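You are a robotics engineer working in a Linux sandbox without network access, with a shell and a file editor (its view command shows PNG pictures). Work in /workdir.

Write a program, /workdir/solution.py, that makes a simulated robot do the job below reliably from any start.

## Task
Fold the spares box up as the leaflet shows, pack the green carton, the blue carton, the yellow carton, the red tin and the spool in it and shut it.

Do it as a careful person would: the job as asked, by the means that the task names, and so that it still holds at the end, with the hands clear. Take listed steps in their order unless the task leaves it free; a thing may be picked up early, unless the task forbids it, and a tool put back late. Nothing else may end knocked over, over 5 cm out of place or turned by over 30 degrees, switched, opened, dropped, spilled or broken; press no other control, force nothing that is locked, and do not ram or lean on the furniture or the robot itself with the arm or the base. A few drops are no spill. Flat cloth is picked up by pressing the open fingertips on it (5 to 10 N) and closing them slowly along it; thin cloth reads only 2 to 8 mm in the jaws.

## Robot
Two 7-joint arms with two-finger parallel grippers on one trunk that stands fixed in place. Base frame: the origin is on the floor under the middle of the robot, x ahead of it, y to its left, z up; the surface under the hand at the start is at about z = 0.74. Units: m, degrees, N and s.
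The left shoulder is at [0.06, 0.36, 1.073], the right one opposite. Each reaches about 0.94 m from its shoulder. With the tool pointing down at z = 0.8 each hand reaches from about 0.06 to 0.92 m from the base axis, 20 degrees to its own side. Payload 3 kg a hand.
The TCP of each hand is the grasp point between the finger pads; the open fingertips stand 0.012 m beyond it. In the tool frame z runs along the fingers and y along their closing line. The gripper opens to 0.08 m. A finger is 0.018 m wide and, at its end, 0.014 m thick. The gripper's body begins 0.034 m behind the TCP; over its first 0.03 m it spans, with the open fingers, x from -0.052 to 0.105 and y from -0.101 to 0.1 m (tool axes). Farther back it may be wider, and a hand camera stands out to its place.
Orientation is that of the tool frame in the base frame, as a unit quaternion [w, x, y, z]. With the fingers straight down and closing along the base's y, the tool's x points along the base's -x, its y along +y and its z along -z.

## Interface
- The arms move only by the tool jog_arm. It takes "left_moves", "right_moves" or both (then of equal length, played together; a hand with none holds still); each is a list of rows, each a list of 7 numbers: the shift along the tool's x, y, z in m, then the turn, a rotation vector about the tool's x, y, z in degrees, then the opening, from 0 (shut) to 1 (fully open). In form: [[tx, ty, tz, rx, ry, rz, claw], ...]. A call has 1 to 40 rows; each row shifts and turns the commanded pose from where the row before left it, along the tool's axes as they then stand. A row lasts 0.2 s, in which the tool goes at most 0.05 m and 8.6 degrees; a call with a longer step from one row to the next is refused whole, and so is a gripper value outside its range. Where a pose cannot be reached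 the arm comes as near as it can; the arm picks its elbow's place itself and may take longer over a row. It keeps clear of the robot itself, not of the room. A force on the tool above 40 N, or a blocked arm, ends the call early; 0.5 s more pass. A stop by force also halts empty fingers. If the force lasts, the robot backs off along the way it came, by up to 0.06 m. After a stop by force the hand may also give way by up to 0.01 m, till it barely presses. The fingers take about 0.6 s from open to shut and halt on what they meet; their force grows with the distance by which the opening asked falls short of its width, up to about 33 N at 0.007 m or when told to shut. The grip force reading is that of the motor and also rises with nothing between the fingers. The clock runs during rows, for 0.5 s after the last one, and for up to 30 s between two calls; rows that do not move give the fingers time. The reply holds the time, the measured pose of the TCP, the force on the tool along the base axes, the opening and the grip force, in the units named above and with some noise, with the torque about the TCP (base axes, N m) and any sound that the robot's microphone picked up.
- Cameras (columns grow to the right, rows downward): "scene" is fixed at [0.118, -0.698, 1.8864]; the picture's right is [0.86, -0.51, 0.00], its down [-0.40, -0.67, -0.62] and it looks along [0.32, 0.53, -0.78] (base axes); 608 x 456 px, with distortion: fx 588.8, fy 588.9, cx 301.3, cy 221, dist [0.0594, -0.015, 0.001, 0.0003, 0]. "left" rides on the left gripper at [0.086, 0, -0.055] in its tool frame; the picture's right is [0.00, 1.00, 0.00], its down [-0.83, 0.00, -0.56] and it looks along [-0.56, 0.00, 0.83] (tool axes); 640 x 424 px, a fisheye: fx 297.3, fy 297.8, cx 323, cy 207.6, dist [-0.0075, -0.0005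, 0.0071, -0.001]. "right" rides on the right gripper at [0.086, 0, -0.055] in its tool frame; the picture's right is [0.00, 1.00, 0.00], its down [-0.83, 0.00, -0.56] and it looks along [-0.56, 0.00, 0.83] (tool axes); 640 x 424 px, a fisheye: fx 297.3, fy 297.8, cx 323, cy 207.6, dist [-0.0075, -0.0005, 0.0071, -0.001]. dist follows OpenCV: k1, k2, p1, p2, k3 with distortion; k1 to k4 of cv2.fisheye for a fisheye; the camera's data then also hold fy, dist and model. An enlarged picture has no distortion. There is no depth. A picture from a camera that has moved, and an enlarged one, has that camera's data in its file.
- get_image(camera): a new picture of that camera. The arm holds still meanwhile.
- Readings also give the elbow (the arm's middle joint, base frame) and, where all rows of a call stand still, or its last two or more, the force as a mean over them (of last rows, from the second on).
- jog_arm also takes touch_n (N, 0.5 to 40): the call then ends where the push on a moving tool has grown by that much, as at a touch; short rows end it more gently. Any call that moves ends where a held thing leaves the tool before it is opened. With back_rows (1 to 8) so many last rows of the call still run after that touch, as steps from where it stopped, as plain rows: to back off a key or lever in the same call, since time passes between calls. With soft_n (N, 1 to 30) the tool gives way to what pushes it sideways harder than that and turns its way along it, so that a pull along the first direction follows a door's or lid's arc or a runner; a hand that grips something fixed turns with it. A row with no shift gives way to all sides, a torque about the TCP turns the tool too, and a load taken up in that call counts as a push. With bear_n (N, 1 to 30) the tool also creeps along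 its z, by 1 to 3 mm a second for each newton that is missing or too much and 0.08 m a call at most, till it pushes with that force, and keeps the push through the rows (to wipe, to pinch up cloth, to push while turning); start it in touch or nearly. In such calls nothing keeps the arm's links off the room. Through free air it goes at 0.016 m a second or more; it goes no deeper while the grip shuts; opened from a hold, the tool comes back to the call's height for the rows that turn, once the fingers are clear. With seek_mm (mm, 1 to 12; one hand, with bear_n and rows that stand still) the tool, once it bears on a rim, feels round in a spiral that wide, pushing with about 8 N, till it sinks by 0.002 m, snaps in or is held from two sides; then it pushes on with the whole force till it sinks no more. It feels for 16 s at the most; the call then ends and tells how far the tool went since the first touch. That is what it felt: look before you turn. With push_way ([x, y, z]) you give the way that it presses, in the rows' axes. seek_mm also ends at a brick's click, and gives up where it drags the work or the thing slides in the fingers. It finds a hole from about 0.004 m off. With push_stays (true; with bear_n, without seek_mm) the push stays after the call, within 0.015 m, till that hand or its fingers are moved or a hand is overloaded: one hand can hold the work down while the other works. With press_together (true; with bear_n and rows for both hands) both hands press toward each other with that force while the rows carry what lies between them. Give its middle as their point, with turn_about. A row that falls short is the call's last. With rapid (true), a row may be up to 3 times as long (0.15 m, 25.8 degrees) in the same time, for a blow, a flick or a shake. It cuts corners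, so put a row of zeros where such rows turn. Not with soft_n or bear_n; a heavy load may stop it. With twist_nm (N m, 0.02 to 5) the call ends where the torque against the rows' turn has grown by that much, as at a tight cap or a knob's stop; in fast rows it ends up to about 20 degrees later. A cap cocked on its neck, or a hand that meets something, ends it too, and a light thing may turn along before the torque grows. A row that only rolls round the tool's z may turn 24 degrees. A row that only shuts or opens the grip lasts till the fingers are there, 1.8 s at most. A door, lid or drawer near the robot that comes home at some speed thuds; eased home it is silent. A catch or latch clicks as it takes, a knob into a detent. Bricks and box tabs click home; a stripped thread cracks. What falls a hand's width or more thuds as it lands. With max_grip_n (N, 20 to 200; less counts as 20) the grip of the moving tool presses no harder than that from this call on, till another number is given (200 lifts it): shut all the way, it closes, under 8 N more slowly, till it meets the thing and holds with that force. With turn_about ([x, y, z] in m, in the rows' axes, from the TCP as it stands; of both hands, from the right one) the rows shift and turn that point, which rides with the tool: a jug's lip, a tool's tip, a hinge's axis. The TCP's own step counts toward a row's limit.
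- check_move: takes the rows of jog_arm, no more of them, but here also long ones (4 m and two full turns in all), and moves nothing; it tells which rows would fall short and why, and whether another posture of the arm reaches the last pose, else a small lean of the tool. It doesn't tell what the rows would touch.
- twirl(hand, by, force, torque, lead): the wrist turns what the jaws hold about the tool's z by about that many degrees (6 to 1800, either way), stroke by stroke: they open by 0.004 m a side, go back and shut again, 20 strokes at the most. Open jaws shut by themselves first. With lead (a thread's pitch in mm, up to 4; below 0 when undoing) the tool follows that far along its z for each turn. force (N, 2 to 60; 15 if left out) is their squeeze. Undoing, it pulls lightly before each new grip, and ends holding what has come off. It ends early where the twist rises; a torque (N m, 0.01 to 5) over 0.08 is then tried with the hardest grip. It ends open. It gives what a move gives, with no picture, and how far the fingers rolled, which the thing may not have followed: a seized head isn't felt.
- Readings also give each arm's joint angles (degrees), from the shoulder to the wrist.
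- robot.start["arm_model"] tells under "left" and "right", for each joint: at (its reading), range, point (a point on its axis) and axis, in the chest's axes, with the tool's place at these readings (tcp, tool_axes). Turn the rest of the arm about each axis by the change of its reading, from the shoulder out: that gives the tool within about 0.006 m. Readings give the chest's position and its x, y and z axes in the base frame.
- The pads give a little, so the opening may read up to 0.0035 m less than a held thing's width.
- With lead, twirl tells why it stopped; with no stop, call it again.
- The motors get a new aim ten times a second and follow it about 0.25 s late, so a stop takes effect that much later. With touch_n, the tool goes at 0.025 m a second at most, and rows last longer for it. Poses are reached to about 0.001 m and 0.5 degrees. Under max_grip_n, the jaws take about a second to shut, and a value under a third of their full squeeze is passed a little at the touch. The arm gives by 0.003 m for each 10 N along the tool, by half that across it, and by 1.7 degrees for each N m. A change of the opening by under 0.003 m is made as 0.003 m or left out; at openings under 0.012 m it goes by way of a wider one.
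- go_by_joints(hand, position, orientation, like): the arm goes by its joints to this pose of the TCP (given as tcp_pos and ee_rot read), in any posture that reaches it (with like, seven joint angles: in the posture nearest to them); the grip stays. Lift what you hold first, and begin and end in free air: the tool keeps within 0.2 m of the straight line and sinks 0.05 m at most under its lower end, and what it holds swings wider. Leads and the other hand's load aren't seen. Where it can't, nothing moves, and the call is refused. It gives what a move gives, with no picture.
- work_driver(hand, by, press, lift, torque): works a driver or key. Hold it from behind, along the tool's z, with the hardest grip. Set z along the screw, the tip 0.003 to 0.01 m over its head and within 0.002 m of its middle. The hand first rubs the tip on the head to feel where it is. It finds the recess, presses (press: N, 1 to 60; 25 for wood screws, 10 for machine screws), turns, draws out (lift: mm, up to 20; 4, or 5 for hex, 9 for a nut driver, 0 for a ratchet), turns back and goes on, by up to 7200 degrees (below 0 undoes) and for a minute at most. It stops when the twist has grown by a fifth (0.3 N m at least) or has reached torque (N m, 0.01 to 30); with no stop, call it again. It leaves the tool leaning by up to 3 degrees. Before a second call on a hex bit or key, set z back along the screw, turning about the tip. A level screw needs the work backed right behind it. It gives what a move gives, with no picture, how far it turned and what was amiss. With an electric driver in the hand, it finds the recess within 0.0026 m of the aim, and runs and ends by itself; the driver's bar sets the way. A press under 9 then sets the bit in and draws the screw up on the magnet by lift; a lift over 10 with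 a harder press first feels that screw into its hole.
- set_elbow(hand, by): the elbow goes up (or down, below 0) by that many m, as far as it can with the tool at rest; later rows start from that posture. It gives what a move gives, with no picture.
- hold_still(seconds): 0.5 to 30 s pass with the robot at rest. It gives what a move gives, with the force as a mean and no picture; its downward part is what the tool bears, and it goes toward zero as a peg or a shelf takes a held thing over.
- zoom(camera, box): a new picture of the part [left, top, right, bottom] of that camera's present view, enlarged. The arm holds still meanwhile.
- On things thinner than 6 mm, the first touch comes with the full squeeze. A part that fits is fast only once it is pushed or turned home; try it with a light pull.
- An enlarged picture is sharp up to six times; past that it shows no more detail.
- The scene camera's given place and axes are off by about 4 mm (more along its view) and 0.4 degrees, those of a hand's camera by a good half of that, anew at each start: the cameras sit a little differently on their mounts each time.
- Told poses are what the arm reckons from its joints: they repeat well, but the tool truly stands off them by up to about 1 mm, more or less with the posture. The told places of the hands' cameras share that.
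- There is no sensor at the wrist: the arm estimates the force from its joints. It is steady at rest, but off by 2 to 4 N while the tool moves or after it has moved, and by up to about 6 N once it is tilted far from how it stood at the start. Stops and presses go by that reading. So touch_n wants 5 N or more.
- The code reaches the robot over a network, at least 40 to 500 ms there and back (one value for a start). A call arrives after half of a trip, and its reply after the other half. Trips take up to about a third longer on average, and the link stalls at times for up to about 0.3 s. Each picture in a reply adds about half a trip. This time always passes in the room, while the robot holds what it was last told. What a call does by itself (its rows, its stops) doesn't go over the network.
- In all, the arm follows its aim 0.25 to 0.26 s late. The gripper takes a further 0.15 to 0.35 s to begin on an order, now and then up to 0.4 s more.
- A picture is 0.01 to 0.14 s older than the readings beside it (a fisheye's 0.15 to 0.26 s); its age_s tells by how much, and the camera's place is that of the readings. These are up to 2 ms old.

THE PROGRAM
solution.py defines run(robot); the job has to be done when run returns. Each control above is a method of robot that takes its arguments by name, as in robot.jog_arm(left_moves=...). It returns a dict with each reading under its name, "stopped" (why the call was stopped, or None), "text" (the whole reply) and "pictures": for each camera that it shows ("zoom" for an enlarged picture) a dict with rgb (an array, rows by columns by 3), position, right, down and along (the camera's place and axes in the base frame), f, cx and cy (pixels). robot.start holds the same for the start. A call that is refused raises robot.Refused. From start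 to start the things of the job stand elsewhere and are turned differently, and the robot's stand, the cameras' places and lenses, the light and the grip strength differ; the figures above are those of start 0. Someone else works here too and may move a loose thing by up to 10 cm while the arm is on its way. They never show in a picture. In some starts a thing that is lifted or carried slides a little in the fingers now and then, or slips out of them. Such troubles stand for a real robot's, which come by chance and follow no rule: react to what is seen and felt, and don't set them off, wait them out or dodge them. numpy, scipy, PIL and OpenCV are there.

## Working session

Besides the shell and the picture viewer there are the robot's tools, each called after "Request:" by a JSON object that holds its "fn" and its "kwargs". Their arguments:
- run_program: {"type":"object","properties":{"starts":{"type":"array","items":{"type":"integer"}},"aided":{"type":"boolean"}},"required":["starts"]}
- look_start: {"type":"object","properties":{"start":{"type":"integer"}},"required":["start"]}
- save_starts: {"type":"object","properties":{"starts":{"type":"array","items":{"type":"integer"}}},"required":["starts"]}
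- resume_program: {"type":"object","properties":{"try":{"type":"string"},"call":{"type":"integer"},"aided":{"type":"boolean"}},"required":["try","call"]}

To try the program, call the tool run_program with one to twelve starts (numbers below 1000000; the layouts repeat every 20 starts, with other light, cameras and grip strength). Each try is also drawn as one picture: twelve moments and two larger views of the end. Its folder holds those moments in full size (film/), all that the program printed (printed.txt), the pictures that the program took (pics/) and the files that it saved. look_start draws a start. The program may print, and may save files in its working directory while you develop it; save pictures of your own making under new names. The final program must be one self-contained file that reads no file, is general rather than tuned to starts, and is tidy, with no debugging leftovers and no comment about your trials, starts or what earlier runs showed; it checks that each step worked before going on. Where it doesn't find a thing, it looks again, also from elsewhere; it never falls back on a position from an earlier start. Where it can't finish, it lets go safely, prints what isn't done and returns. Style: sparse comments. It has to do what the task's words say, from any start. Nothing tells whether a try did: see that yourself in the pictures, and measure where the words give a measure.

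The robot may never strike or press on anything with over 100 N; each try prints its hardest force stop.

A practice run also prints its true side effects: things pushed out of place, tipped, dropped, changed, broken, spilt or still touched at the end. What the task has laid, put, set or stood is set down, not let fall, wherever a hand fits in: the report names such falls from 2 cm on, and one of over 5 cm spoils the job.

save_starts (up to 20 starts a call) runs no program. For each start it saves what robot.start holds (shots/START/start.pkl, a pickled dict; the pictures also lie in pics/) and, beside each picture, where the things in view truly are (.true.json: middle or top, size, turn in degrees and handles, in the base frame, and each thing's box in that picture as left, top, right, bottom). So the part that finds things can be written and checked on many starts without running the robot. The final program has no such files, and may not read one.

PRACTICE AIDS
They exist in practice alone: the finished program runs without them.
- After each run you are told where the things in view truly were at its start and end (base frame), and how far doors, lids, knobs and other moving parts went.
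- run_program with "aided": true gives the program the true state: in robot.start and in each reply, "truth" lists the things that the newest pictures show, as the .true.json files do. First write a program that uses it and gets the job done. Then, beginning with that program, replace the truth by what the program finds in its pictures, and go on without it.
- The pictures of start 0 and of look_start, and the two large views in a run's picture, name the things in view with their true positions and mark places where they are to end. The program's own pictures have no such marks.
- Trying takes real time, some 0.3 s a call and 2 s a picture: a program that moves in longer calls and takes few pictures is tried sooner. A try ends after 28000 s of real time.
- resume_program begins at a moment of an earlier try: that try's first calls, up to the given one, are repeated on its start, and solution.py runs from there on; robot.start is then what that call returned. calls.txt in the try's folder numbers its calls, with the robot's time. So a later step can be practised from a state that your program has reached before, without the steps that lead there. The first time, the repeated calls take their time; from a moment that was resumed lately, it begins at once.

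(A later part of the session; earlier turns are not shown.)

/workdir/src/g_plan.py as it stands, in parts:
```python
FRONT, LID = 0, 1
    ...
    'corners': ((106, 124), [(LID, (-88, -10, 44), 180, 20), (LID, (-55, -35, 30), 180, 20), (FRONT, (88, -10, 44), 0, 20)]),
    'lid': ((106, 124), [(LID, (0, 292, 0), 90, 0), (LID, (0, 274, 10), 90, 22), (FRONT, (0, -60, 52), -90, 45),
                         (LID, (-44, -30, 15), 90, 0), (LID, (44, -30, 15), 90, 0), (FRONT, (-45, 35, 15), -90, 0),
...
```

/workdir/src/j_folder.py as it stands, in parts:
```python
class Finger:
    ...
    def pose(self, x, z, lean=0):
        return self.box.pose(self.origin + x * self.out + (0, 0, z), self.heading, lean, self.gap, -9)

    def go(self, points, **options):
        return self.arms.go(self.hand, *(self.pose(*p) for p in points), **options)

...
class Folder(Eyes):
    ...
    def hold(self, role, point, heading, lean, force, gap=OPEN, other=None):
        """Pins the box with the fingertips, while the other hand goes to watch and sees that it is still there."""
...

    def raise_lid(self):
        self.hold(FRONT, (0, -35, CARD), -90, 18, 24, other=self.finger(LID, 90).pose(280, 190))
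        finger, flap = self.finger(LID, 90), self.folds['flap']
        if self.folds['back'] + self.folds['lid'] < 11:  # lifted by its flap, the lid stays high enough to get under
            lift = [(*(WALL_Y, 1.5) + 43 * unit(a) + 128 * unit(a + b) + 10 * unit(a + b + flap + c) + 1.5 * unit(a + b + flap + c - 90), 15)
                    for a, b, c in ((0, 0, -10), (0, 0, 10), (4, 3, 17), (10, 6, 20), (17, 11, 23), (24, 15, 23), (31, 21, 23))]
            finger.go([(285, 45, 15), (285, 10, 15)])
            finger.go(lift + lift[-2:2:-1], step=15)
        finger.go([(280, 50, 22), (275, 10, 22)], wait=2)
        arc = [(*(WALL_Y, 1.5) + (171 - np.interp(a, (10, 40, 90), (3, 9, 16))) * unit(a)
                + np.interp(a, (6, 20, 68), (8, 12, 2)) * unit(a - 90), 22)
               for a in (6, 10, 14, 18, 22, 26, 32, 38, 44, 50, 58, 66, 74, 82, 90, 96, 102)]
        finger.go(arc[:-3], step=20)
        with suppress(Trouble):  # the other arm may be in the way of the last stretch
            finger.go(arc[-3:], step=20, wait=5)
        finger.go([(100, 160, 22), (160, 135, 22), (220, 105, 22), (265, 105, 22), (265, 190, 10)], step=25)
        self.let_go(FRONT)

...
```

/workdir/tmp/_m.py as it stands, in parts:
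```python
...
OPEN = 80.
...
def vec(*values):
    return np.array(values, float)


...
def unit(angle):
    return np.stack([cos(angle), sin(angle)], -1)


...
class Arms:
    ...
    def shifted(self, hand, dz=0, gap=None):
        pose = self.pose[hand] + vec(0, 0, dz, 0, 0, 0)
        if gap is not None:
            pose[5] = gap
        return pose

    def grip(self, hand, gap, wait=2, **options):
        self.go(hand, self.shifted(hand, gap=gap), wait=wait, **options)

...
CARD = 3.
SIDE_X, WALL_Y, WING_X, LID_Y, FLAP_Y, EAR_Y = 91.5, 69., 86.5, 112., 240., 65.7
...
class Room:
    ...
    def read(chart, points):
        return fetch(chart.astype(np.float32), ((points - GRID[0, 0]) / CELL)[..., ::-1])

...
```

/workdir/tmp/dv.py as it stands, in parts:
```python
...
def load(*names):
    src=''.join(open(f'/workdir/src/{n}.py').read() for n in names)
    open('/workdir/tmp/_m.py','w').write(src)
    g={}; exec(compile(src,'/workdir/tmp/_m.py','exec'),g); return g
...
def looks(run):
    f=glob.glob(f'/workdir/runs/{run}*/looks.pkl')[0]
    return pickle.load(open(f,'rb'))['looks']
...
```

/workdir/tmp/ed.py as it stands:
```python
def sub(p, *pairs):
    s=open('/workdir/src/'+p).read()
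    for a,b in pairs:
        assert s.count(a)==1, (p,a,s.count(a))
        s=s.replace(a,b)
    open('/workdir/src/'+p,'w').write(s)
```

```bash
cd /workdir/tmp && python3 - <<'EOF'
from ed import sub
s=open('/workdir/src/j_folder.py').read()
a=s.index("    def raise_lid(self):"); b=s.index("        finger.go([(280, 50, 22), (275, 10, 22)], wait=2)")
new='''    def lift_lid(self):
        """Draws the lid up straight by its flap, so that the back wall's crease gives before the lid's own."""
        arms, hand, start = self.arms, self.hand(LID), vec(self.folds['back'], self.folds['lid'])

        def at(share, gap=0, up=9):
            back, lid = start + share * ((50, start[1] / 3) - start)
            y, z = (WALL_Y, 1.5) + 43 * unit(back) + 128 * unit(back + lid)
            return self.box.pose((0, y, z + up), 180, 0, gap)

        arms.go(hand, at(0, 60, 80), at(0, 60), step=20)
        arms.grip(hand, 0)
        with suppress(Slip):
            arms.go(hand, *map(at, np.linspace(0.1, 1, 10)), step=8, wait=5)
            arms.go(hand, *map(at, np.linspace(0.9, 0.4, 6)), step=15)
        arms.grip(hand, OPEN)
        arms.go(hand, arms.shifted(hand, 70))

    def raise_lid(self):
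        self.hold(FRONT, (0, -35, CARD), -90, 18, 24, other=self.finger(LID, 90).pose(280, 190))
        self.lift_lid()
        finger = self.finger(LID, 90)
        finger.go([(290, 150, 10)])
'''
s=s[:a]+new+s[b:]
open('/workdir/src/j_folder.py','w').write(s)
sub('g_plan.py',("(LID, (0, 274, 10), 90, 22), (FRONT","(LID, (0, 274, 10), 90, 22), (LID, (0, 240, 10), 180, 0), (FRONT"))
EOF
cd ..; python3 -c "
import pickle; print([k for k in pickle.load(open('runs/098_start115/looks.pkl','rb'))['states'] if k>470]); print([k for k in pickle.load(open('runs/098_start114/looks.pkl','rb'))['states'] if 590<k<900])"
```

```text
[483, 488, 509, 528, 547]
[600, 628, 660, 877]
```

```bash
cd /workdir; ls; wc -l src/*.py; cat build.sh; cat src/j_folder.py
```

```text
build.sh
kin.py
lib0.py
lib1.py
lib2.py
old
pics
runs
shots
solution.py
src
start0
tmp
  287 src/a_base.py
  108 src/b_model.py
   49 src/c_view.py
  225 src/d_fit.py
   42 src/e_room.py
   96 src/f_things.py
   86 src/g_plan.py
  107 src/h_eyes.py
  365 src/j_folder.py
  209 src/k_packer.py
  111 src/m_job.py
   13 src/n_main.py
  146 src/z_dev.py
 1844 total
#!/bin/bash
# ./build.sh dev 'RESUME' 'main body'   |   ./build.sh
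cd /workdir
if [ "$1" = dev ]; then
  cat src/[a-m]_*.py src/z_dev.py > solution.py
  printf '\nRESUME = %s\nTRIES = %s\ndef main(job):\n    %s\n' "${2:-None}" "${TRIES:-2}" "${3:-job.work()}" >> solution.py
else cat src/[a-n]_*.py > solution.py; fi
python3 -c "import solution"


class Finger:
    """A hand working at one panel, led by its fingertips' inner corner: (outward, height, lean)."""

    def __init__(self, arms, box, hand, heading, aside=0, gap=OPEN):
        self.arms, self.box, self.hand, self.heading, self.gap = arms, box, hand, heading, gap
        self.origin, self.out = vec(0, aside, 1), vec(*unit(heading), 0)

    def pose(self, x, z, lean=0):
        return self.box.pose(self.origin + x * self.out + (0, 0, z), self.heading, lean, self.gap, -9)

    def go(self, points, **options):
        return self.arms.go(self.hand, *(self.pose(*p) for p in points), **options)

    def push(self):
        return self.arms.force(self.hand) @ self.box.axes @ self.out

    def height(self):
        return self.arms.position(self.hand)[2] - 12 - self.table

    def feel_table(self, x):
        for _ in range(3):
            self.go([(x, 4.5)])
            if self.go([(x, -5)], step=0.8, touch_n=4):
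                height = self.arms.position(self.hand)[2] - 12
                if abs(height - 1) < 2.5:
                    self.origin[2] = self.table = height
                    return self.arms.press(*self.arms.pressing)  # a hard touch takes the other hand's push off
        raise Trouble('the table was not felt where it should be')

    def preload(self, edge, force):
        """Skims the table up to a flat panel's cut edge and presses on it; tells how far in the finger is aimed."""
        self.go([(edge + 4, 2.5)], step=3, wait=1)
        self.go([(edge + 2, SKIM + 0.5)], step=1, wait=2)
        idle, depth = self.push(), 4
        self.origin[2] -= np.clip(self.height() - SKIM - 0.5, -0.3, 1)
        self.go([(edge + 1.5, SKIM)], step=1)
        while True:
            self.go([(edge - depth, SKIM)], step=1, wait=2)
            missing = force - (self.push() - idle)
            if missing < 1.5 or depth > 10:
                return depth
            depth += min(3, missing / 1.6)

    def turn_up(self, hinge, length, start, end, leaning=((45, 110), (0, 20)), dwell=0):
        """Folds a panel from `start` to `end`; a flat one is first lifted by friction on its edge."""
        edge, depth = hinge + length, 4
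        if start < 9:
            self.feel_table(edge + 9)
            depth = self.preload(edge, 14)
            self.go([(hinge - depth + length * (cos(a) - a / 400), SKIM + length * sin(a)) for a in (8, 16, 24, 32)])
            self.go([(edge + 7, 0.4 * length), (edge + 7, 4)])
            depth = min(self.preload(edge, 7), 9)

        def arc(angle):
            lean = np.interp(angle, *leaning)
            if angle < 90 - lean:
                point = length * unit(angle) + 1.5 * unit(angle - 90) - np.interp(angle, (10, 80), (6, 9)) * unit(90 - lean)
            else:
                point = (length - np.interp(angle, (120, 170), (9, 6))) * unit(angle) + 1.5 * unit(angle - 90)
            return hinge + point[0] - np.interp(angle, (30, 80), (depth, 1)), max(1.5 + point[1], 2.2), lean

        first = max(18 if length < 60 else 9, start - 10)
        if start >= 9:
            self.go([(edge + 9, arc(first)[1])])
        self.go([arc(a) for a in (*np.arange(first, end, 9), end)], step=8 if length < 60 else 12, wait=5 * dwell)
        self.go([arc(a) for a in np.arange(end - 15, 0.45 * end - 15, -18)], step=15)
        self.go([(edge + 9, length + 30, 5)])

    def flatten(self, hinge, length, start, end):
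        """Presses a raised panel over onto its neighbour, so that it will stay upright."""
        def arc(angle):
            x, z = (length - 7) * unit(angle) + 1.5 * unit(angle - 90)
            return hinge + x, 1.5 + z, np.interp(angle, (120, 165), (15, 0))

        x, z, lean = arc(start - 10)
        self.go([(x + 12, length + 20, lean), (x + 12, z, lean)])
        self.go([arc(a) for a in (*np.arange(start - 10, end, 15), end)], step=8, wait=5)
        self.arms.settle(self.hand, 5)
        self.go([arc(a) for a in (160, 140, 120, 100, 80, 65)] + [(hinge + 20, length + 30, 15)], step=12)


SKIM = 1.1
WALLED = ('front', 'top', 'inner', 'near side', 'far side', 'near front ear', 'far front ear')
SLIP = (1.1, 1.1, 1.2)


class Folder(Eyes):
    """The hand work on the box."""

    def finger(self, role, *args):
        return Finger(self.arms, self.box, self.hand(role), *args)

    def hold(self, role, point, heading, lean, force, gap=OPEN, other=None):
        """Pins the box with the fingertips, while the other hand goes to watch and sees that it is still there."""
        arms, hand = self.arms, self.hand(role)

        def above(height):
            return self.box.pose(vec(*point) + (0, 0, height), heading, lean, gap, 9)

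        arms.fly({hand: above(75), **({} if other is None else {self.hand(1 - role): other})})
        if arms.go(hand, above(4), touch_n=12):
            raise Trouble('the holding hand met something early')
        arms.go(hand, above(-1), step=0.8)
        arms.press(hand, force)
        if arms.force(hand)[2] < force - 7:
            raise Trouble('the holding hand found no support')
        if other is not None:
            self.confirm(self.hand(1 - role))

    def let_go(self, role):
        self.arms.release(self.hand(role), 20)
        self.arms.go(self.hand(role), self.arms.shifted(self.hand(role), 55))

    def slide(self, goal):
        """Slides the box over the table: by its front wall once that stands, else under both hands' fingertips."""
        arms, start = self.arms, self.box
        walled = self.folds['inner'] > 60

        def at(share, height, gap=30):
            box = Frame(start.place + share * (goal.place - start.place) * (1 if walled else SLIP), start.mirror)
            if walled:
                return {self.hand(FRONT): box.pose((0, -65.5, 28 + height), 0, 0, gap)}
            return {self.hand(FRONT): box.pose((0, -135 if self.folds['front'] < 5 else -15, CARD + height), -90),
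                    self.hand(LID): box.pose((0, 200, CARD + height), 90)}

        def lead(*waypoints, **options):
            return arms.follow({hand: [poses[hand] for poses in waypoints] for hand in waypoints[0]}, **options)

        if walled:
            arms.park(self.hand(LID))
        arms.fly(at(0, 75))
        if lead(at(0, 30), at(0, 4), touch_n=12):
            raise Trouble('a hand met something early')
        height, gap = (4, 6) if walled else (-5.5, OPEN)
        lead(at(0, height, gap), step=0.8, wait=4)
        self.move_box(goal)
        lead(*(at(share, height, gap) for share in np.linspace(0.1, 1, 10)), step=6 if walled else 2.5, turn=2)
        lead(at(1, 6), step=4, wait=4)
        lead(at(1, 75))

    def raise_side(self, name):
        role = FRONT if name == 'near side' else LID
        watch = self.finger(role, 180 * role).pose(125, 150)
        self.hold(1 - role, (-50 * cos(180 * role), 0, CARD), 180 - 180 * role, 20, 26, other=watch)
        finger = self.finger(role, 180 * role)
        finger.go([(142, 50)])
        finger.turn_up(SIDE_X, 41.8, self.folds[name], 157, dwell=4)
        self.let_go(1 - role)

    def turn_ear(self, name):
        """Swings an ear in with one finger and pinches it back against its side."""
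        sx, sy = (1 if 'near' in name else -1), (1 if 'back' in name else -1)
        role, arms, gap = (LID if sy > 0 else FRONT), self.arms, 44
        hand = self.hand(role)
        self.hold(1 - role, (0, -sy * 145, CARD), -sy * 90, 10, 22, other=self.box.pose((sx * 30, sy * 110, 170), sy * 90, 0, gap))

        def at(x, y, angle, lean, z=8, gap=gap):
            return self.box.pose((sx * x, sy * y, z), bearing(unit(angle) * (sx, sy)), lean, gap, -9)

        def swing(angle, off=0, z=8):
            turn = np.clip(angle, 42, 90)
            x, y = (SIDE_X, EAR_Y) + 33.25 * unit(angle + 90) + (1.5 + off) * unit(angle) - gap / 2 * unit(turn + 90)
            return at(x, y, turn, 14 - max(angle - 90, 0) / 8, z)

        arms.fly({hand: swing(0, 30, 75)})
        arms.go(hand, swing(0, 30), swing(0, 16))
        arms.go(hand, *map(swing, (*range(0, 91, 10), 100, 115, 130)), at(SIDE_X, 30, 90, 8), step=10)
        arms.go(hand, at(87, 30, 90, 8, gap=21), wait=2)
        arms.go(hand, at(SIDE_X, 30, 90, 8), wait=2)
        arms.go(hand, *map(swing, (130, 110, 90)), swing(90, 12), swing(90, 12, 75), step=15)
        arms.go(hand, at(98, 0, 90, 0, 75), at(98, 0, 90, 0, 30))
        arms.go(hand, at(70, 0, 90, 0, 30), step=6, wait=5)
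        arms.go(hand, at(90, 0, 90, 0, 30), at(90, 0, 90, 0, 75), step=10)
        self.let_go(1 - role)

    def raise_front(self):
        self.hold(LID, (0, 15, CARD), 90, 8, 26, other=self.finger(FRONT, -90).pose(165, 150))
        finger = self.finger(FRONT, -90)
        finger.go([(171, 100)])
        finger.turn_up(WALL_Y, 93.2, self.folds['front'], 90, ((20, 70), (0, 25)))
        self.let_go(LID)

    def roll_front(self):
        """Rolls the wall top and the inner wall over the ears, and draws the tabs to their slots."""
        arms, hand, gap = self.arms, self.hand(FRONT), 44
        self.hold(LID, (0, 180, CARD), 90, 15, 22, other=self.box.pose((0, -150, 170), -90, 0, gap))

        def at(y, z):
            return self.box.pose((0, y - gap / 2, z), 0, 0, gap)

        def roll(front, inner, radius=36):
            def out(angle):
                return unit(180 - angle)
            top = min(max(inner - front - 12, 0.7 * (inner - front)), 90)
            point = (-WALL_Y, 1.5) + 43 * out(front) + 7 * out(front + top) + 1.5 * out(inner - 90)
            if inner < 109:
                return at(*point + 40 * out(inner) - (40.5 - radius) * out(109) - (13.5, 0))
            if inner <= 180:
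                return at(*point + radius * out(inner) - (13.5, 0))
            return at(*point + np.interp(inner, (180, 230), (radius - 13.5, 28)) * out(inner))

        front, curl = self.folds['front'], self.folds['top'] + self.folds['inner']
        if curl < 28:  # a first, steep stroke breaks the creases
            over = [at(-80, 80), at(-68, 76), at(-59, 68), at(-55, 59), at(-54, 48), at(-54, 44)]
            first = max(front - 8, 14)
            arms.fly({hand: at(-172, 130)})
            arms.go(hand, at(-172, 93 * sin(first) + 2))
            arms.go(hand, *(roll(a, a + 14, 33) for a in np.linspace(first, 77, 6)), *over[:3], step=12)
            arms.go(hand, *over[3:], step=6)
            arms.go(hand, *over[-2::-1], at(-135, 76), step=12)
        path = [(47, 86), (55, 100), (62, 114), (69, 128), (76, 141), (80, 160), (82, 180), (83, 195), (84, 210), (85, 225)]
        if curl > 70:  # a roll that has sprung open is drawn back over the ears
            path = [(front, front + curl - 15), (60, 60 + curl), (80, 75 + curl), (100, 83 + curl), (100, 208), (90, 225)]
        arms.fly({hand: roll(*path[0])})
        arms.go(hand, *(roll(*angles) for angles in path), step=6)
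        self.let_go(LID)
        self.pinch_front((35, 22, 0), (22, 22, 0), (32, 14, -10), (30, 9.5, -21))
        self.folds.update(dict.fromkeys(WALLED, 89))

    def pinch_front(self, *way_in):
        """Squeezes the inner wall upright, then guides it lightly while the hand's heel drives the tabs into their slots."""
        arms, hand = self.arms, self.hand(FRONT)

        def move(gap, z, lean=-21, step=5):
            with suppress(Slip):
                arms.go(hand, self.box.pose((-9, -65.5, z), 0, lean, gap, -9), step=step, wait=4)

        for pose in way_in:
            move(*pose)
        arms.clicks = 0
        for _ in range(3):
            for gap in (16, 0, 7.5):
                move(gap, 9.5)
            move(7.5, -2, step=0.8)
            if arms.clicks:
                break
        move(20, 8)
        move(OPEN, 10)
        move(OPEN, 80, 0, 30)

    def seat_front(self):
        """Presses the wall top level; tabs that have not clicked home yet are led to their slots first."""
        arms, hand = self.arms, self.hand(FRONT)
        arms.fly({hand: self.box.pose((0, -65.5, 80), 0, 0, 40), self.hand(LID): self.box.pose((0, 170, 200), 90)})
        self.confirm(self.hand(LID), 4)
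        if not arms.clicks:
            self.pinch_front((40, 9.5))
        arms.go(hand, self.box.pose((0, -65, 80), -90))
        if arms.go(hand, self.box.pose((0, -65, 53), -90), touch_n=12):
            raise Trouble('the front wall stands too high')
        arms.go(hand, self.box.pose((0, -65, 36), -90), step=0.8, wait=2)
        self.seated = arms.clicks > 0 and arms.force(hand)[2] > 12
        self.let_go(FRONT)

    def wing_finger(self, name, hold_x):
        role = FRONT if name == 'near wing' else LID
        watch = self.finger(role, 180 * role, 188, 28).pose(125, 150)
        self.hold(1 - role, (-hold_x * cos(180 * role), 188, CARD), 180 - 180 * role, 20, 26, 28, watch)
        return role, self.finger(role, 180 * role, 188, 28)

    def raise_wing(self, name):
        role, finger = self.wing_finger(name, 50)
        finger.go([(130, 45)])
        finger.turn_up(WING_X, 34.3, self.folds[name], 126)
        self.let_go(1 - role)

    def crease_wing(self, name):
        other = 'near wing' if name == 'far wing' else 'far wing'
        role, finger = self.wing_finger(name, 82 if self.folds[other] < 10 else 66)
        finger.flatten(WING_X, 34.3, self.folds[name], 170)
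        self.let_go(1 - role)

    def raise_flap(self):
        """Folds the flap only part way: sprung against the front wall it keeps the lid shut."""
        self.hold(FRONT, (0, 150, CARD), -90, 25, 26, other=self.finger(LID, 90).pose(280, 140, 12))
        finger = self.finger(LID, 90)
        finger.go([(283, 45)])
        finger.turn_up(FLAP_Y, 34, self.folds['flap'], 117, ((45, 110), (0, 25)))
        self.let_go(FRONT)

    def lift_lid(self):
        """Draws the lid up straight by its flap, so that the back wall's crease gives before the lid's own."""
        arms, hand, start = self.arms, self.hand(LID), vec(self.folds['back'], self.folds['lid'])

        def at(share, gap=0, up=9):
            back, lid = start + share * ((50, start[1] / 3) - start)
            y, z = (WALL_Y, 1.5) + 43 * unit(back) + 128 * unit(back + lid)
            return self.box.pose((0, y, z + up), 180, 0, gap)

        arms.go(hand, at(0, 60, 80), at(0, 60), step=20)
        arms.grip(hand, 0)
        with suppress(Slip):
            arms.go(hand, *map(at, np.linspace(0.1, 1, 10)), step=8, wait=5)
            arms.go(hand, *map(at, np.linspace(0.9, 0.4, 6)), step=15)
        arms.grip(hand, OPEN)
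        arms.go(hand, arms.shifted(hand, 70))

    def raise_lid(self):
        self.hold(FRONT, (0, -35, CARD), -90, 18, 24, other=self.finger(LID, 90).pose(280, 190))
        self.lift_lid()
        finger = self.finger(LID, 90)
        finger.go([(290, 150, 10)])
        finger.go([(280, 50, 22), (275, 10, 22)], wait=2)
        arc = [(*(WALL_Y, 1.5) + (171 - np.interp(a, (10, 40, 90), (3, 9, 16))) * unit(a)
                + np.interp(a, (6, 20, 68), (8, 12, 2)) * unit(a - 90), 22)
               for a in (6, 10, 14, 18, 22, 26, 32, 38, 44, 50, 58, 66, 74, 82, 90, 96, 102)]
        finger.go(arc[:-3], step=20)
        with suppress(Trouble):  # the other arm may be in the way of the last stretch
            finger.go(arc[-3:], step=20, wait=5)
        finger.go([(100, 160, 22), (160, 135, 22), (220, 105, 22), (265, 105, 22), (265, 190, 10)], step=25)
        self.let_go(FRONT)

    def lid_point(self, back, lid):
        """Where a finger pushes the lid from behind."""
        radius = np.interp(back + lid, (50, 94, 108, 150), (122, 112, 104, 62))
        clear = 1.5 + np.interp(back + lid, (20, 68), (12, 0))
        return (*(WALL_Y, 0.5) + 43 * unit(back) + radius * unit(back + lid) + clear * unit(back + lid - 90), 22)

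    def shut_lid(self):
        """Swings the lid over and tucks it in; the pushing finger leaves the way it came, in case the lid follows."""
        arms, pusher, guide = self.arms, self.finger(LID, 90), self.finger(FRONT, -90)
        back, lid = self.folds['back'], self.folds['lid']
        if back + lid > 135:
            arms.fly({guide.hand: guide.pose(120, 110, 20), pusher.hand: pusher.pose(60, 170, 22)})
            self.tuck_flap()
            return pusher.go([(60, 170, 22), (200, 190, 10)], step=15)
        self.hold(FRONT, (0, -66, 46), -90, 45, 24, other=pusher.pose(250, 200))
        totals = np.linspace(back + lid - 6, 135, 9)
        backs = np.minimum(back + 0.85 * (totals - back - lid), 89)
        arc = list(map(self.lid_point, backs, totals - backs))
        x, z, lean = arc[0]
        pusher.go([(x + 45, 190, lean), (x + 45, z, lean)])
        try:
            pusher.go(arc, step=15)
            arms.release(guide.hand, 20)
            guide.go([(88, 68, 35), (120, 110, 20)])
            self.tuck_flap()
        finally:
            _, y, z = self.box.local(arms.position(pusher.hand))
            pusher.go([point for point in arc[::-1] if point[0] > y or point[1] > z] + [(x + 45, 170, lean)], step=12)

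    def tuck_flap(self):
        """Leads the flap behind the front wall, deeper if it lands on it, and presses the lid home."""
        arms, hand = self.arms, self.hand(LID)
        if self.finger(LID, 90).go([self.lid_point(89, 56), self.lid_point(89, 66)], touch_n=22):
            raise Trouble('a wing caught on a side')
        self.folds.update(back=89, lid=65)
        self.move_box(self.confirm(self.hand(FRONT), 14, ('front', 'near side', 'far side')))
        guide, ready = self.finger(FRONT, -90), arms.pose[hand]
        guide.go([(105, 68, 8), (92, 68, 8)])
        for reach in (57.5, 54.5, 51.5):
            guide.go([(70, 57, 8), (reach, 49, 8)], step=4, wait=1)
            arms.go(hand, arms.shifted(hand, -22), step=3, wait=1, touch_n=28)
            guide.go([(63, 49, 8)], step=0.7, wait=1)
            if arms.position(hand)[2] < 66:
                break
            arms.go(hand, ready, step=3)
        else:
            raise Trouble('the flap did not go in')
        guide.go([(90, 54, 8), (170, 120, 8)])
        arms.go(hand, arms.shifted(hand, -3), step=3, wait=1)
        arms.go(hand, arms.shifted(hand, 20), step=3)
        self.folds.update(back=88, lid=93, flap=87)
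```

```bash
cd /workdir; cat src/m_job.py; cat src/n_main.py; cat src/z_dev.py
```

```text
LID_UP = (-90, 70, 240)


class Job(Packer):
    seated = False
    to_do = ('fold the walls', 'fold up the lid', 'pack the things', 'shut the lid')

    def step(self, what, stance, panel, done, act, tries=4):
        """Looks, acts and looks again until the step is seen to be done."""
        for attempt in range(tries + 1):
            try:
                self.look(stance, panel if attempt else None)
                if done():
                    return
                if attempt < tries:
                    act()
            except Trouble as trouble:
                print(f'{what}: {trouble}')
                self.withdraw()
        raise Trouble(f'could not {what}')

    def withdraw(self):
        for hand in sorted(HANDS, key=lambda hand: hand == self.arms.pressing[0]):
            with suppress(Trouble):
                self.arms.release(hand, 25)
            with suppress(Trouble):
                away = vec(0, 30 * SIDE[hand], 60, 0, 0, 0) * (self.arms.pose[hand][2] < 300)
                self.arms.go(hand, eased(hand, self.arms.pose[hand] + away))

    def make_room(self, *stages):
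        for _ in range(3):
            goal = better_place(self.room, stages, self.box, self.folds)
            if goal is None:
                return
            try:
                self.slide(goal)
            except Trouble as trouble:
                print(f'slide the box: {trouble}')
                self.withdraw()
            self.look(LID_UP if self.folds['back'] > 10 else (-90,))

    def fold_walls(self):
        folds = self.folds
        self.make_room('sides', 'near ears', 'far ears', 'front')
        for name in ('near side', 'far side'):
            self.step(f'raise the {name}', (0,), name, lambda: folds[name] > 68, lambda: self.raise_side(name))
        for name in EARS:
            self.make_room(*['near ears'] * ('near' in name), 'far ears', 'front')
            self.step(f'turn in the {name}', (-90,), name, lambda: folds[name] > 72, lambda: self.turn_ear(name))
        self.make_room('front')
        self.step('raise the front wall', (-90,), 'front', lambda: folds['front'] > 22, self.raise_front)
        self.close_front()

    def close_front(self):
        folds = self.folds
        self.step('roll the front wall', (-90,), 'front',
                  lambda: folds['front'] > 80 and folds['top'] + folds['inner'] > 165, self.roll_front)
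        self.step('seat the front wall', (-90,), 'front', lambda: self.seated, self.seat_front)
        folds.update(dict.fromkeys(WALLED, 89.5))
        self.loose = [name for name in self.loose if name not in WALLED]

    def fold_lid(self):
        folds = self.folds
        self.make_room('wings', 'lid')
        for name in ('far wing', 'near wing'):
            self.step(f'raise the {name}', (0, 160), name, lambda: folds[name] > 35, lambda: self.raise_wing(name))
            self.step(f'crease the {name}', (0, 160), name, lambda: folds[name] > 77, lambda: self.crease_wing(name))
        self.make_room('lid')
        self.step('fold the flap', (-90, 120), 'flap', lambda: folds['flap'] > 40, self.raise_flap)
        self.step('raise the back wall', (-90, 90, 240), 'back', lambda: folds['back'] > 18, self.raise_lid)

    def next_to_pack(self):
        """The first thing that is not seen in its slot, with the hand above it; one that fell comes first."""
        self.look(LID_UP)
        for thing in sorted(self.things, key=lambda thing: not thing.astray):
            if self.is_packed(thing) and not thing.tumbled:
                if self.spot_near(thing, self.views, 40) and self.is_packed(thing):
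                    continue
            self.find(thing)
            if not self.is_packed(thing):
                return thing

    def fill(self):
        for _ in range(30):
            try:
                thing = self.next_to_pack()
                if thing is None:
                    return
                if self.is_inside(thing) and thing.misses % 3 == 2:
                    self.make_room('corners')
                    self.draw_clear(thing)
                else:
                    self.stow(thing)
            except Trouble as trouble:
                print(f'pack: {trouble}')
                self.withdraw()
        raise Trouble('could not pack ' + ', '.join(f'the {thing.name}' for thing in self.things if not self.is_packed(thing)))

    def shut(self):
        def attempt():
            self.make_room('lid')
            self.shut_lid()

        self.step('shut the lid', LID_UP, 'back', lambda: self.folds['back'] + self.folds['lid'] > 174, attempt)

    def work(self):
        for stage in (self.fold_walls, self.fold_lid, self.fill, self.shut):
            stage()
            self.to_do = self.to_do[1:]


def run(robot):
    job = Job(robot)
    try:
        job.survey()
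        job.work()
    except Trouble as trouble:
        print(f'Not done: {trouble}. Still to do: {", ".join(job.to_do)}.')
        job.withdraw()
    for hand in HANDS:
        with suppress(Trouble):
            job.arms.park(hand)


import pickle, sys, os, copy
TRUE = {'front': 'front wall', 'top': 'wall top', 'inner': 'inner wall', 'back': 'back wall', 'lid': 'lid', 'flap': 'lid flap'}
def true_name(n, m):
    if n in TRUE: return 'spares box ' + TRUE[n]
    side, part = n.split(' ', 1)
    return 'spares box ' + ('right ' if (side == 'near') == (m > 0) else 'left ') + ('lid wing' if part == 'wing' else part)
def abbr(n): return ''.join(w[0] for w in n.split()) if ' ' in n else n[:3]

def joints(r): return [[round(a) for a in v] for k, v in r.items() if 'joint angles' in k]

class Spy:
    def __init__(self, robot):
        self.robot, self.start, self.calls, self.T, self.job = robot, robot.start, RESUME[1] if RESUME else 0, {}, None
        self.Refused = robot.Refused
        self.log = open('trace.txt', 'w'); self.texts = open('texts.txt', 'w'); self.last = {}; self.eat(robot.start)
    def eat(self, r):
        self.T.update({t['name']: t for t in r.get('truth', [])}); self.r = r
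    def truth(self):
        b = self.T['spares box']; m = self.job.box.mirror
        return Frame((b['centre'][0] * 1000, b['centre'][1] * 1000, b['yaw']), m), {n: self.T.get(true_name(n, m), {}).get('now', self.job.folds[n]) for n in NAMES[1:]}
    def __getattr__(self, name):
        def call(**kw):
            r = getattr(self.robot, name)(**kw); self.calls += 1; self.eat(r)
            f, who = sys._getframe(1), []
            while f and len(who) < 2:
                if f.f_code.co_name not in ('jog', 'follow', 'go', 'snap', 'cross', 'fly', '<listcomp>', 'views_from', 'grip', '<lambda>'): who.append(f'{f.f_code.co_name}:{f.f_lineno}')
                f = f.f_back
            s = f"{self.calls} t{r.get('t', 0):.0f} {name[:3]} {'<'.join(who)}"; box = self.job and self.job.box
            if box and name == 'jog_arm':
                for h in HANDS:
                    if h + '_moves' in kw:
                        p = np.array(r[h + '_tcp_pos']) * 1000 + BASE; F = np.array(r.get(h + '_mean force', r[h + '_contact_force']))
                        s += f" {h[0]}{np.round(box.local(p), 1).tolist()} e{np.round((p - self.job.arms.aim[h][0]) @ box.axes, 1).tolist()} F{np.round(F @ box.axes).astype(int).tolist()} g{r[h + '_finger_gap'] * 1000:.0f}"
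                if self.T:
                    tb, tf = self.truth()
                    s += ' |' + ''.join(f' {abbr(n)}={a:.0f}' for n, a in tf.items() if abs(a - self.last.get(n, 0)) > 1.5)
                    self.last.update({n: a for n, a in tf.items() if abs(a - self.last.get(n, 0)) > 1.5})
                    d = box.local(tb.origin); s += f" box[{d[0]:.0f},{d[1]:.0f},{wrap(tb.place[2] - box.place[2]):.0f}]" + (f" tilt{self.T['spares box']['tilt']}" if self.T['spares box']['tilt'] else '')
            if r.get('stopped'): s += ' STOP ' + str(r['stopped'])[:150]
            for l in r['text'].split('\n'):
                if 'reach' in l or 'sound' in l.lower() or 'click' in l or 'thud' in l: s += ' // ' + l[:200]
            if 'reach' in s or name == 'go_by_joints': s += ' Q' + str(joints(r))
            elif name != 'get_image' and any(q[5] < 15 or q[3] < 35 or abs(q[6] + 45) > 158 or max(abs(q[0]), abs(q[2])) > 155 for q in joints(r)): s += ' EDGE' + str(joints(r))
            print(s.replace(', ', ','), file=self.log, flush=True)
            print(self.calls, name, {k: v for k, v in kw.items() if 'moves' not in k}, r['text'], file=self.texts, flush=True)
            return r
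        return call

class Dev(Job):
    looks = []
    def note(self, *a): print('   #', *a, file=self.robot.log, flush=True)
    def snap(self, hand):
        v = Job.snap(self, hand); self.shots.append(v); return v
    def record(self, tag, was):
        a = self.arms; tb, tf = self.robot.truth() if self.robot.T and self.box else (None, None)
        self.looks.append(dict(tag=tag, call=self.robot.calls, pics=[(v.hand, v.picture) for v in self.shots[-2:]], mounts=copy.deepcopy(self.mounts),
                               hands={h: (a.position(h), a.rotation(h), a.gap(h)) for h in HANDS}, table=self.table,
                               place=tb and tb.place, folds=tf, mirror=self.box and self.box.mirror, was=was, got=(self.box.place, dict(self.folds)),
                               things=[copy.deepcopy(t.__dict__) for t in self.things], T={k: v for k, v in self.robot.T.items() if 'now' not in v}))
        return tb, tf
    def look(self, stance, moved=None):
        was = self.box.place, dict(self.folds); self.shots = []
        try: Job.look(self, stance, moved)
        finally:
            if self.shots:
                tb, tf = self.record(('look', stance, moved), was)
                msg = f'look {len(self.shots)} fit {agreement(self.shots[-2:], self.box, self.folds):.2f} ' + ' '.join(f'{abbr(n)}={a:.0f}' for n, a in self.folds.items() if abs(a - was[1][n]) > 3)
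                if tb:
                    e = self.box.place - tb.place; e[2] = wrap(e[2]); bad = [f'{abbr(n)}={self.folds[n]:.0f}/{tf[n]:.0f}' for n in tf if abs(tf[n] - self.folds[n]) > 14]
                    msg += f' err {e.round(1)} {bad}'
                    if bad or abs(e).max() > 3.5: print(self.robot.calls, msg)
                self.note(msg)
        self.mark()
    def confirm(self, hand, *a):
        was = self.box.place, dict(self.folds); self.shots = []
        try:
            box = Job.confirm(self, hand, *a); self.note(f'confirm {agreement(self.shots, box, self.folds, *a[1:]):.2f}', box.local(self.box.origin).round(1)); return box
        finally: self.record(('confirm', *a), was)
    def find(self, thing):
        was = copy.deepcopy(thing.__dict__); self.shots = []
        try: Job.find(self, thing)
        finally:
            self.record(('find', thing.name), was); t = self.robot.T.get(thing.name); p = thing.place
            msg = f"find {thing.name} {len(self.shots)} {thing.size} local {self.box.local(vec(*p[:2], 0)).round()}"
            if t: msg += f" err {(p[:2] - np.array(t['centre'][:2]) * 1000).round(1)} {wrap(p[2] - t['yaw'], 180):.0f} z{t['centre'][2] * 1000 - 740:.0f} tilt{t['tilt']}"
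            self.note(msg)
            if thing.astray and self.folds['back'] > 10: print(self.robot.calls, msg)
    def route(self, thing, start, goal, *load):
        r = Job.route(self, thing, start, goal, *load)
        if load: self.note('route', ' '.join(f'{x:.0f},{y:.0f},{z:.0f},{wrap(h - self.box.place[2]):.0f}' for (x, y, z), h in zip(self.box.local(r[::4, :3]), r[::4, 3])))
        return r
    drops = None
    def drop_test(self, seed, count=2):
        self.rng = np.random.default_rng(seed); self.drops = {t.name: count for t in self.things}; self.fill()
    def carry(self, thing, goal, width, depth):
        if not self.drops or not self.drops[thing.name] or abs(goal[2] - OVER_WALLS) > 0.01: return Job.carry(self, thing, goal, width, depth)
        self.drops[thing.name] -= 1
        arms, hand, rng = self.arms, self.porter(thing), self.rng
        start = arms.shifted(hand, max(0, depth + 24 - arms.pose[hand][2]))
        poses = self.route(thing, start, vec(*goal[:5], width), np.hypot(*thing.size[:2]) / 2, depth) * (1, 1, 1, 1, 1, 0)
        arms.go(hand, vec(*start[:2], poses[0, 2], *start[3:]), step=15)
        n = rng.choice(len(poses), p=(poses[:, 2] > 55) / np.sum(poses[:, 2] > 55)); lean = -rng.choice([0, 20, 50, 70])
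        arms.go(hand, *poses[:n + 1], step=25)
        arms.go(hand, poses[n] + (0, 0, 12 - lean / 2, 0, 0, 0))
        with suppress(Trouble): arms.go(hand, arms.pose[hand] + (0, 0, 0, 0, lean, 0))
        arms.grip(hand, OPEN); arms.go(hand, arms.pose[hand] * (1, 1, 1, 1, 0, 1))
        print('DROP', thing.name, self.box.local(poses[n, :3]).round(), lean)
        raise Slip('dropped')
    def mark(self):
        self.states[self.robot.calls] = copy.deepcopy({k: v for k, v in self.__dict__.items() if k not in ('robot', 'arms', 'states', 'room', 'box', 'shots', 'views', 'things')} | {'things_': [t.__dict__ for t in self.things], 'place': self.box.place, 'mirror': self.box.mirror, 'arms_': (self.arms.aim, self.arms.pose, self.arms.clicks)})
    def step(self, what, stance, panel, done, act, tries=4):
        count = [0]
        def act2():
            count[0] += 1; self.note(what)
            if count[0] > 1: print(self.robot.calls, 'again:', what, {abbr(n): round(self.folds[n]) for n in family(panel)})
            act()
        Job.step(self, what, stance, panel, done, act2, min(tries, TRIES))
    def slide(self, goal):
        self.note('slide', self.box.place.round(), goal.place.round()); Job.slide(self, goal)
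    def withdraw(self):
        self.outs = getattr(self, 'outs', 0) + 1
        if max(t.misses for t in self.things) > TRIES + 2 or self.outs > 9 and not self.drops: raise KeyError('too many misses')
        print('  at call', self.robot.calls) if not self.drops else 0; Job.withdraw(self)

def run(robot):
    spy = Spy(robot); job = spy.job = Dev(spy); job.states = {}; job.shots = []
    try:
        if RESUME:
            S = pickle.load(open(f'/workdir/runs/{RESUME[0]}/looks.pkl', 'rb')); st = S['states'][RESUME[1]]
            job.room = Room.__new__(Room); job.room.__dict__.update(S['room']); job.room.rims = lifted(GRID[abs(job.room.low + 3) < 8], 15)
            job.box = Frame(st.pop('place'), st.pop('mirror')); job.arms.aim, job.arms.pose, job.arms.clicks = (*st.pop('arms_'), 0)[:3]; old = st.pop('things', None); new = st.pop('things_', None); job.__dict__.update(st)
            job.last_look = None
            for i, t in enumerate(job.things):
                if new: t.__dict__.update(new[i])
                else: t.place = old[t.name][0]; t.home = S['states'][min(S['states'])]['things'][t.name][0]
        else:
            job.survey()
        main(job); print('DONE', spy.calls)
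    except Trouble as t:
        print('GAVE UP', t)
    except Exception as e:
        import traceback; print('CRASH', repr(e), [(f.name, f.lineno) for f in traceback.extract_tb(e.__traceback__)][-4:])
    finally:
        pickle.dump(dict(looks=job.looks, states=job.states, room=job.room and job.room.__dict__), open('looks.pkl', 'wb'))
```

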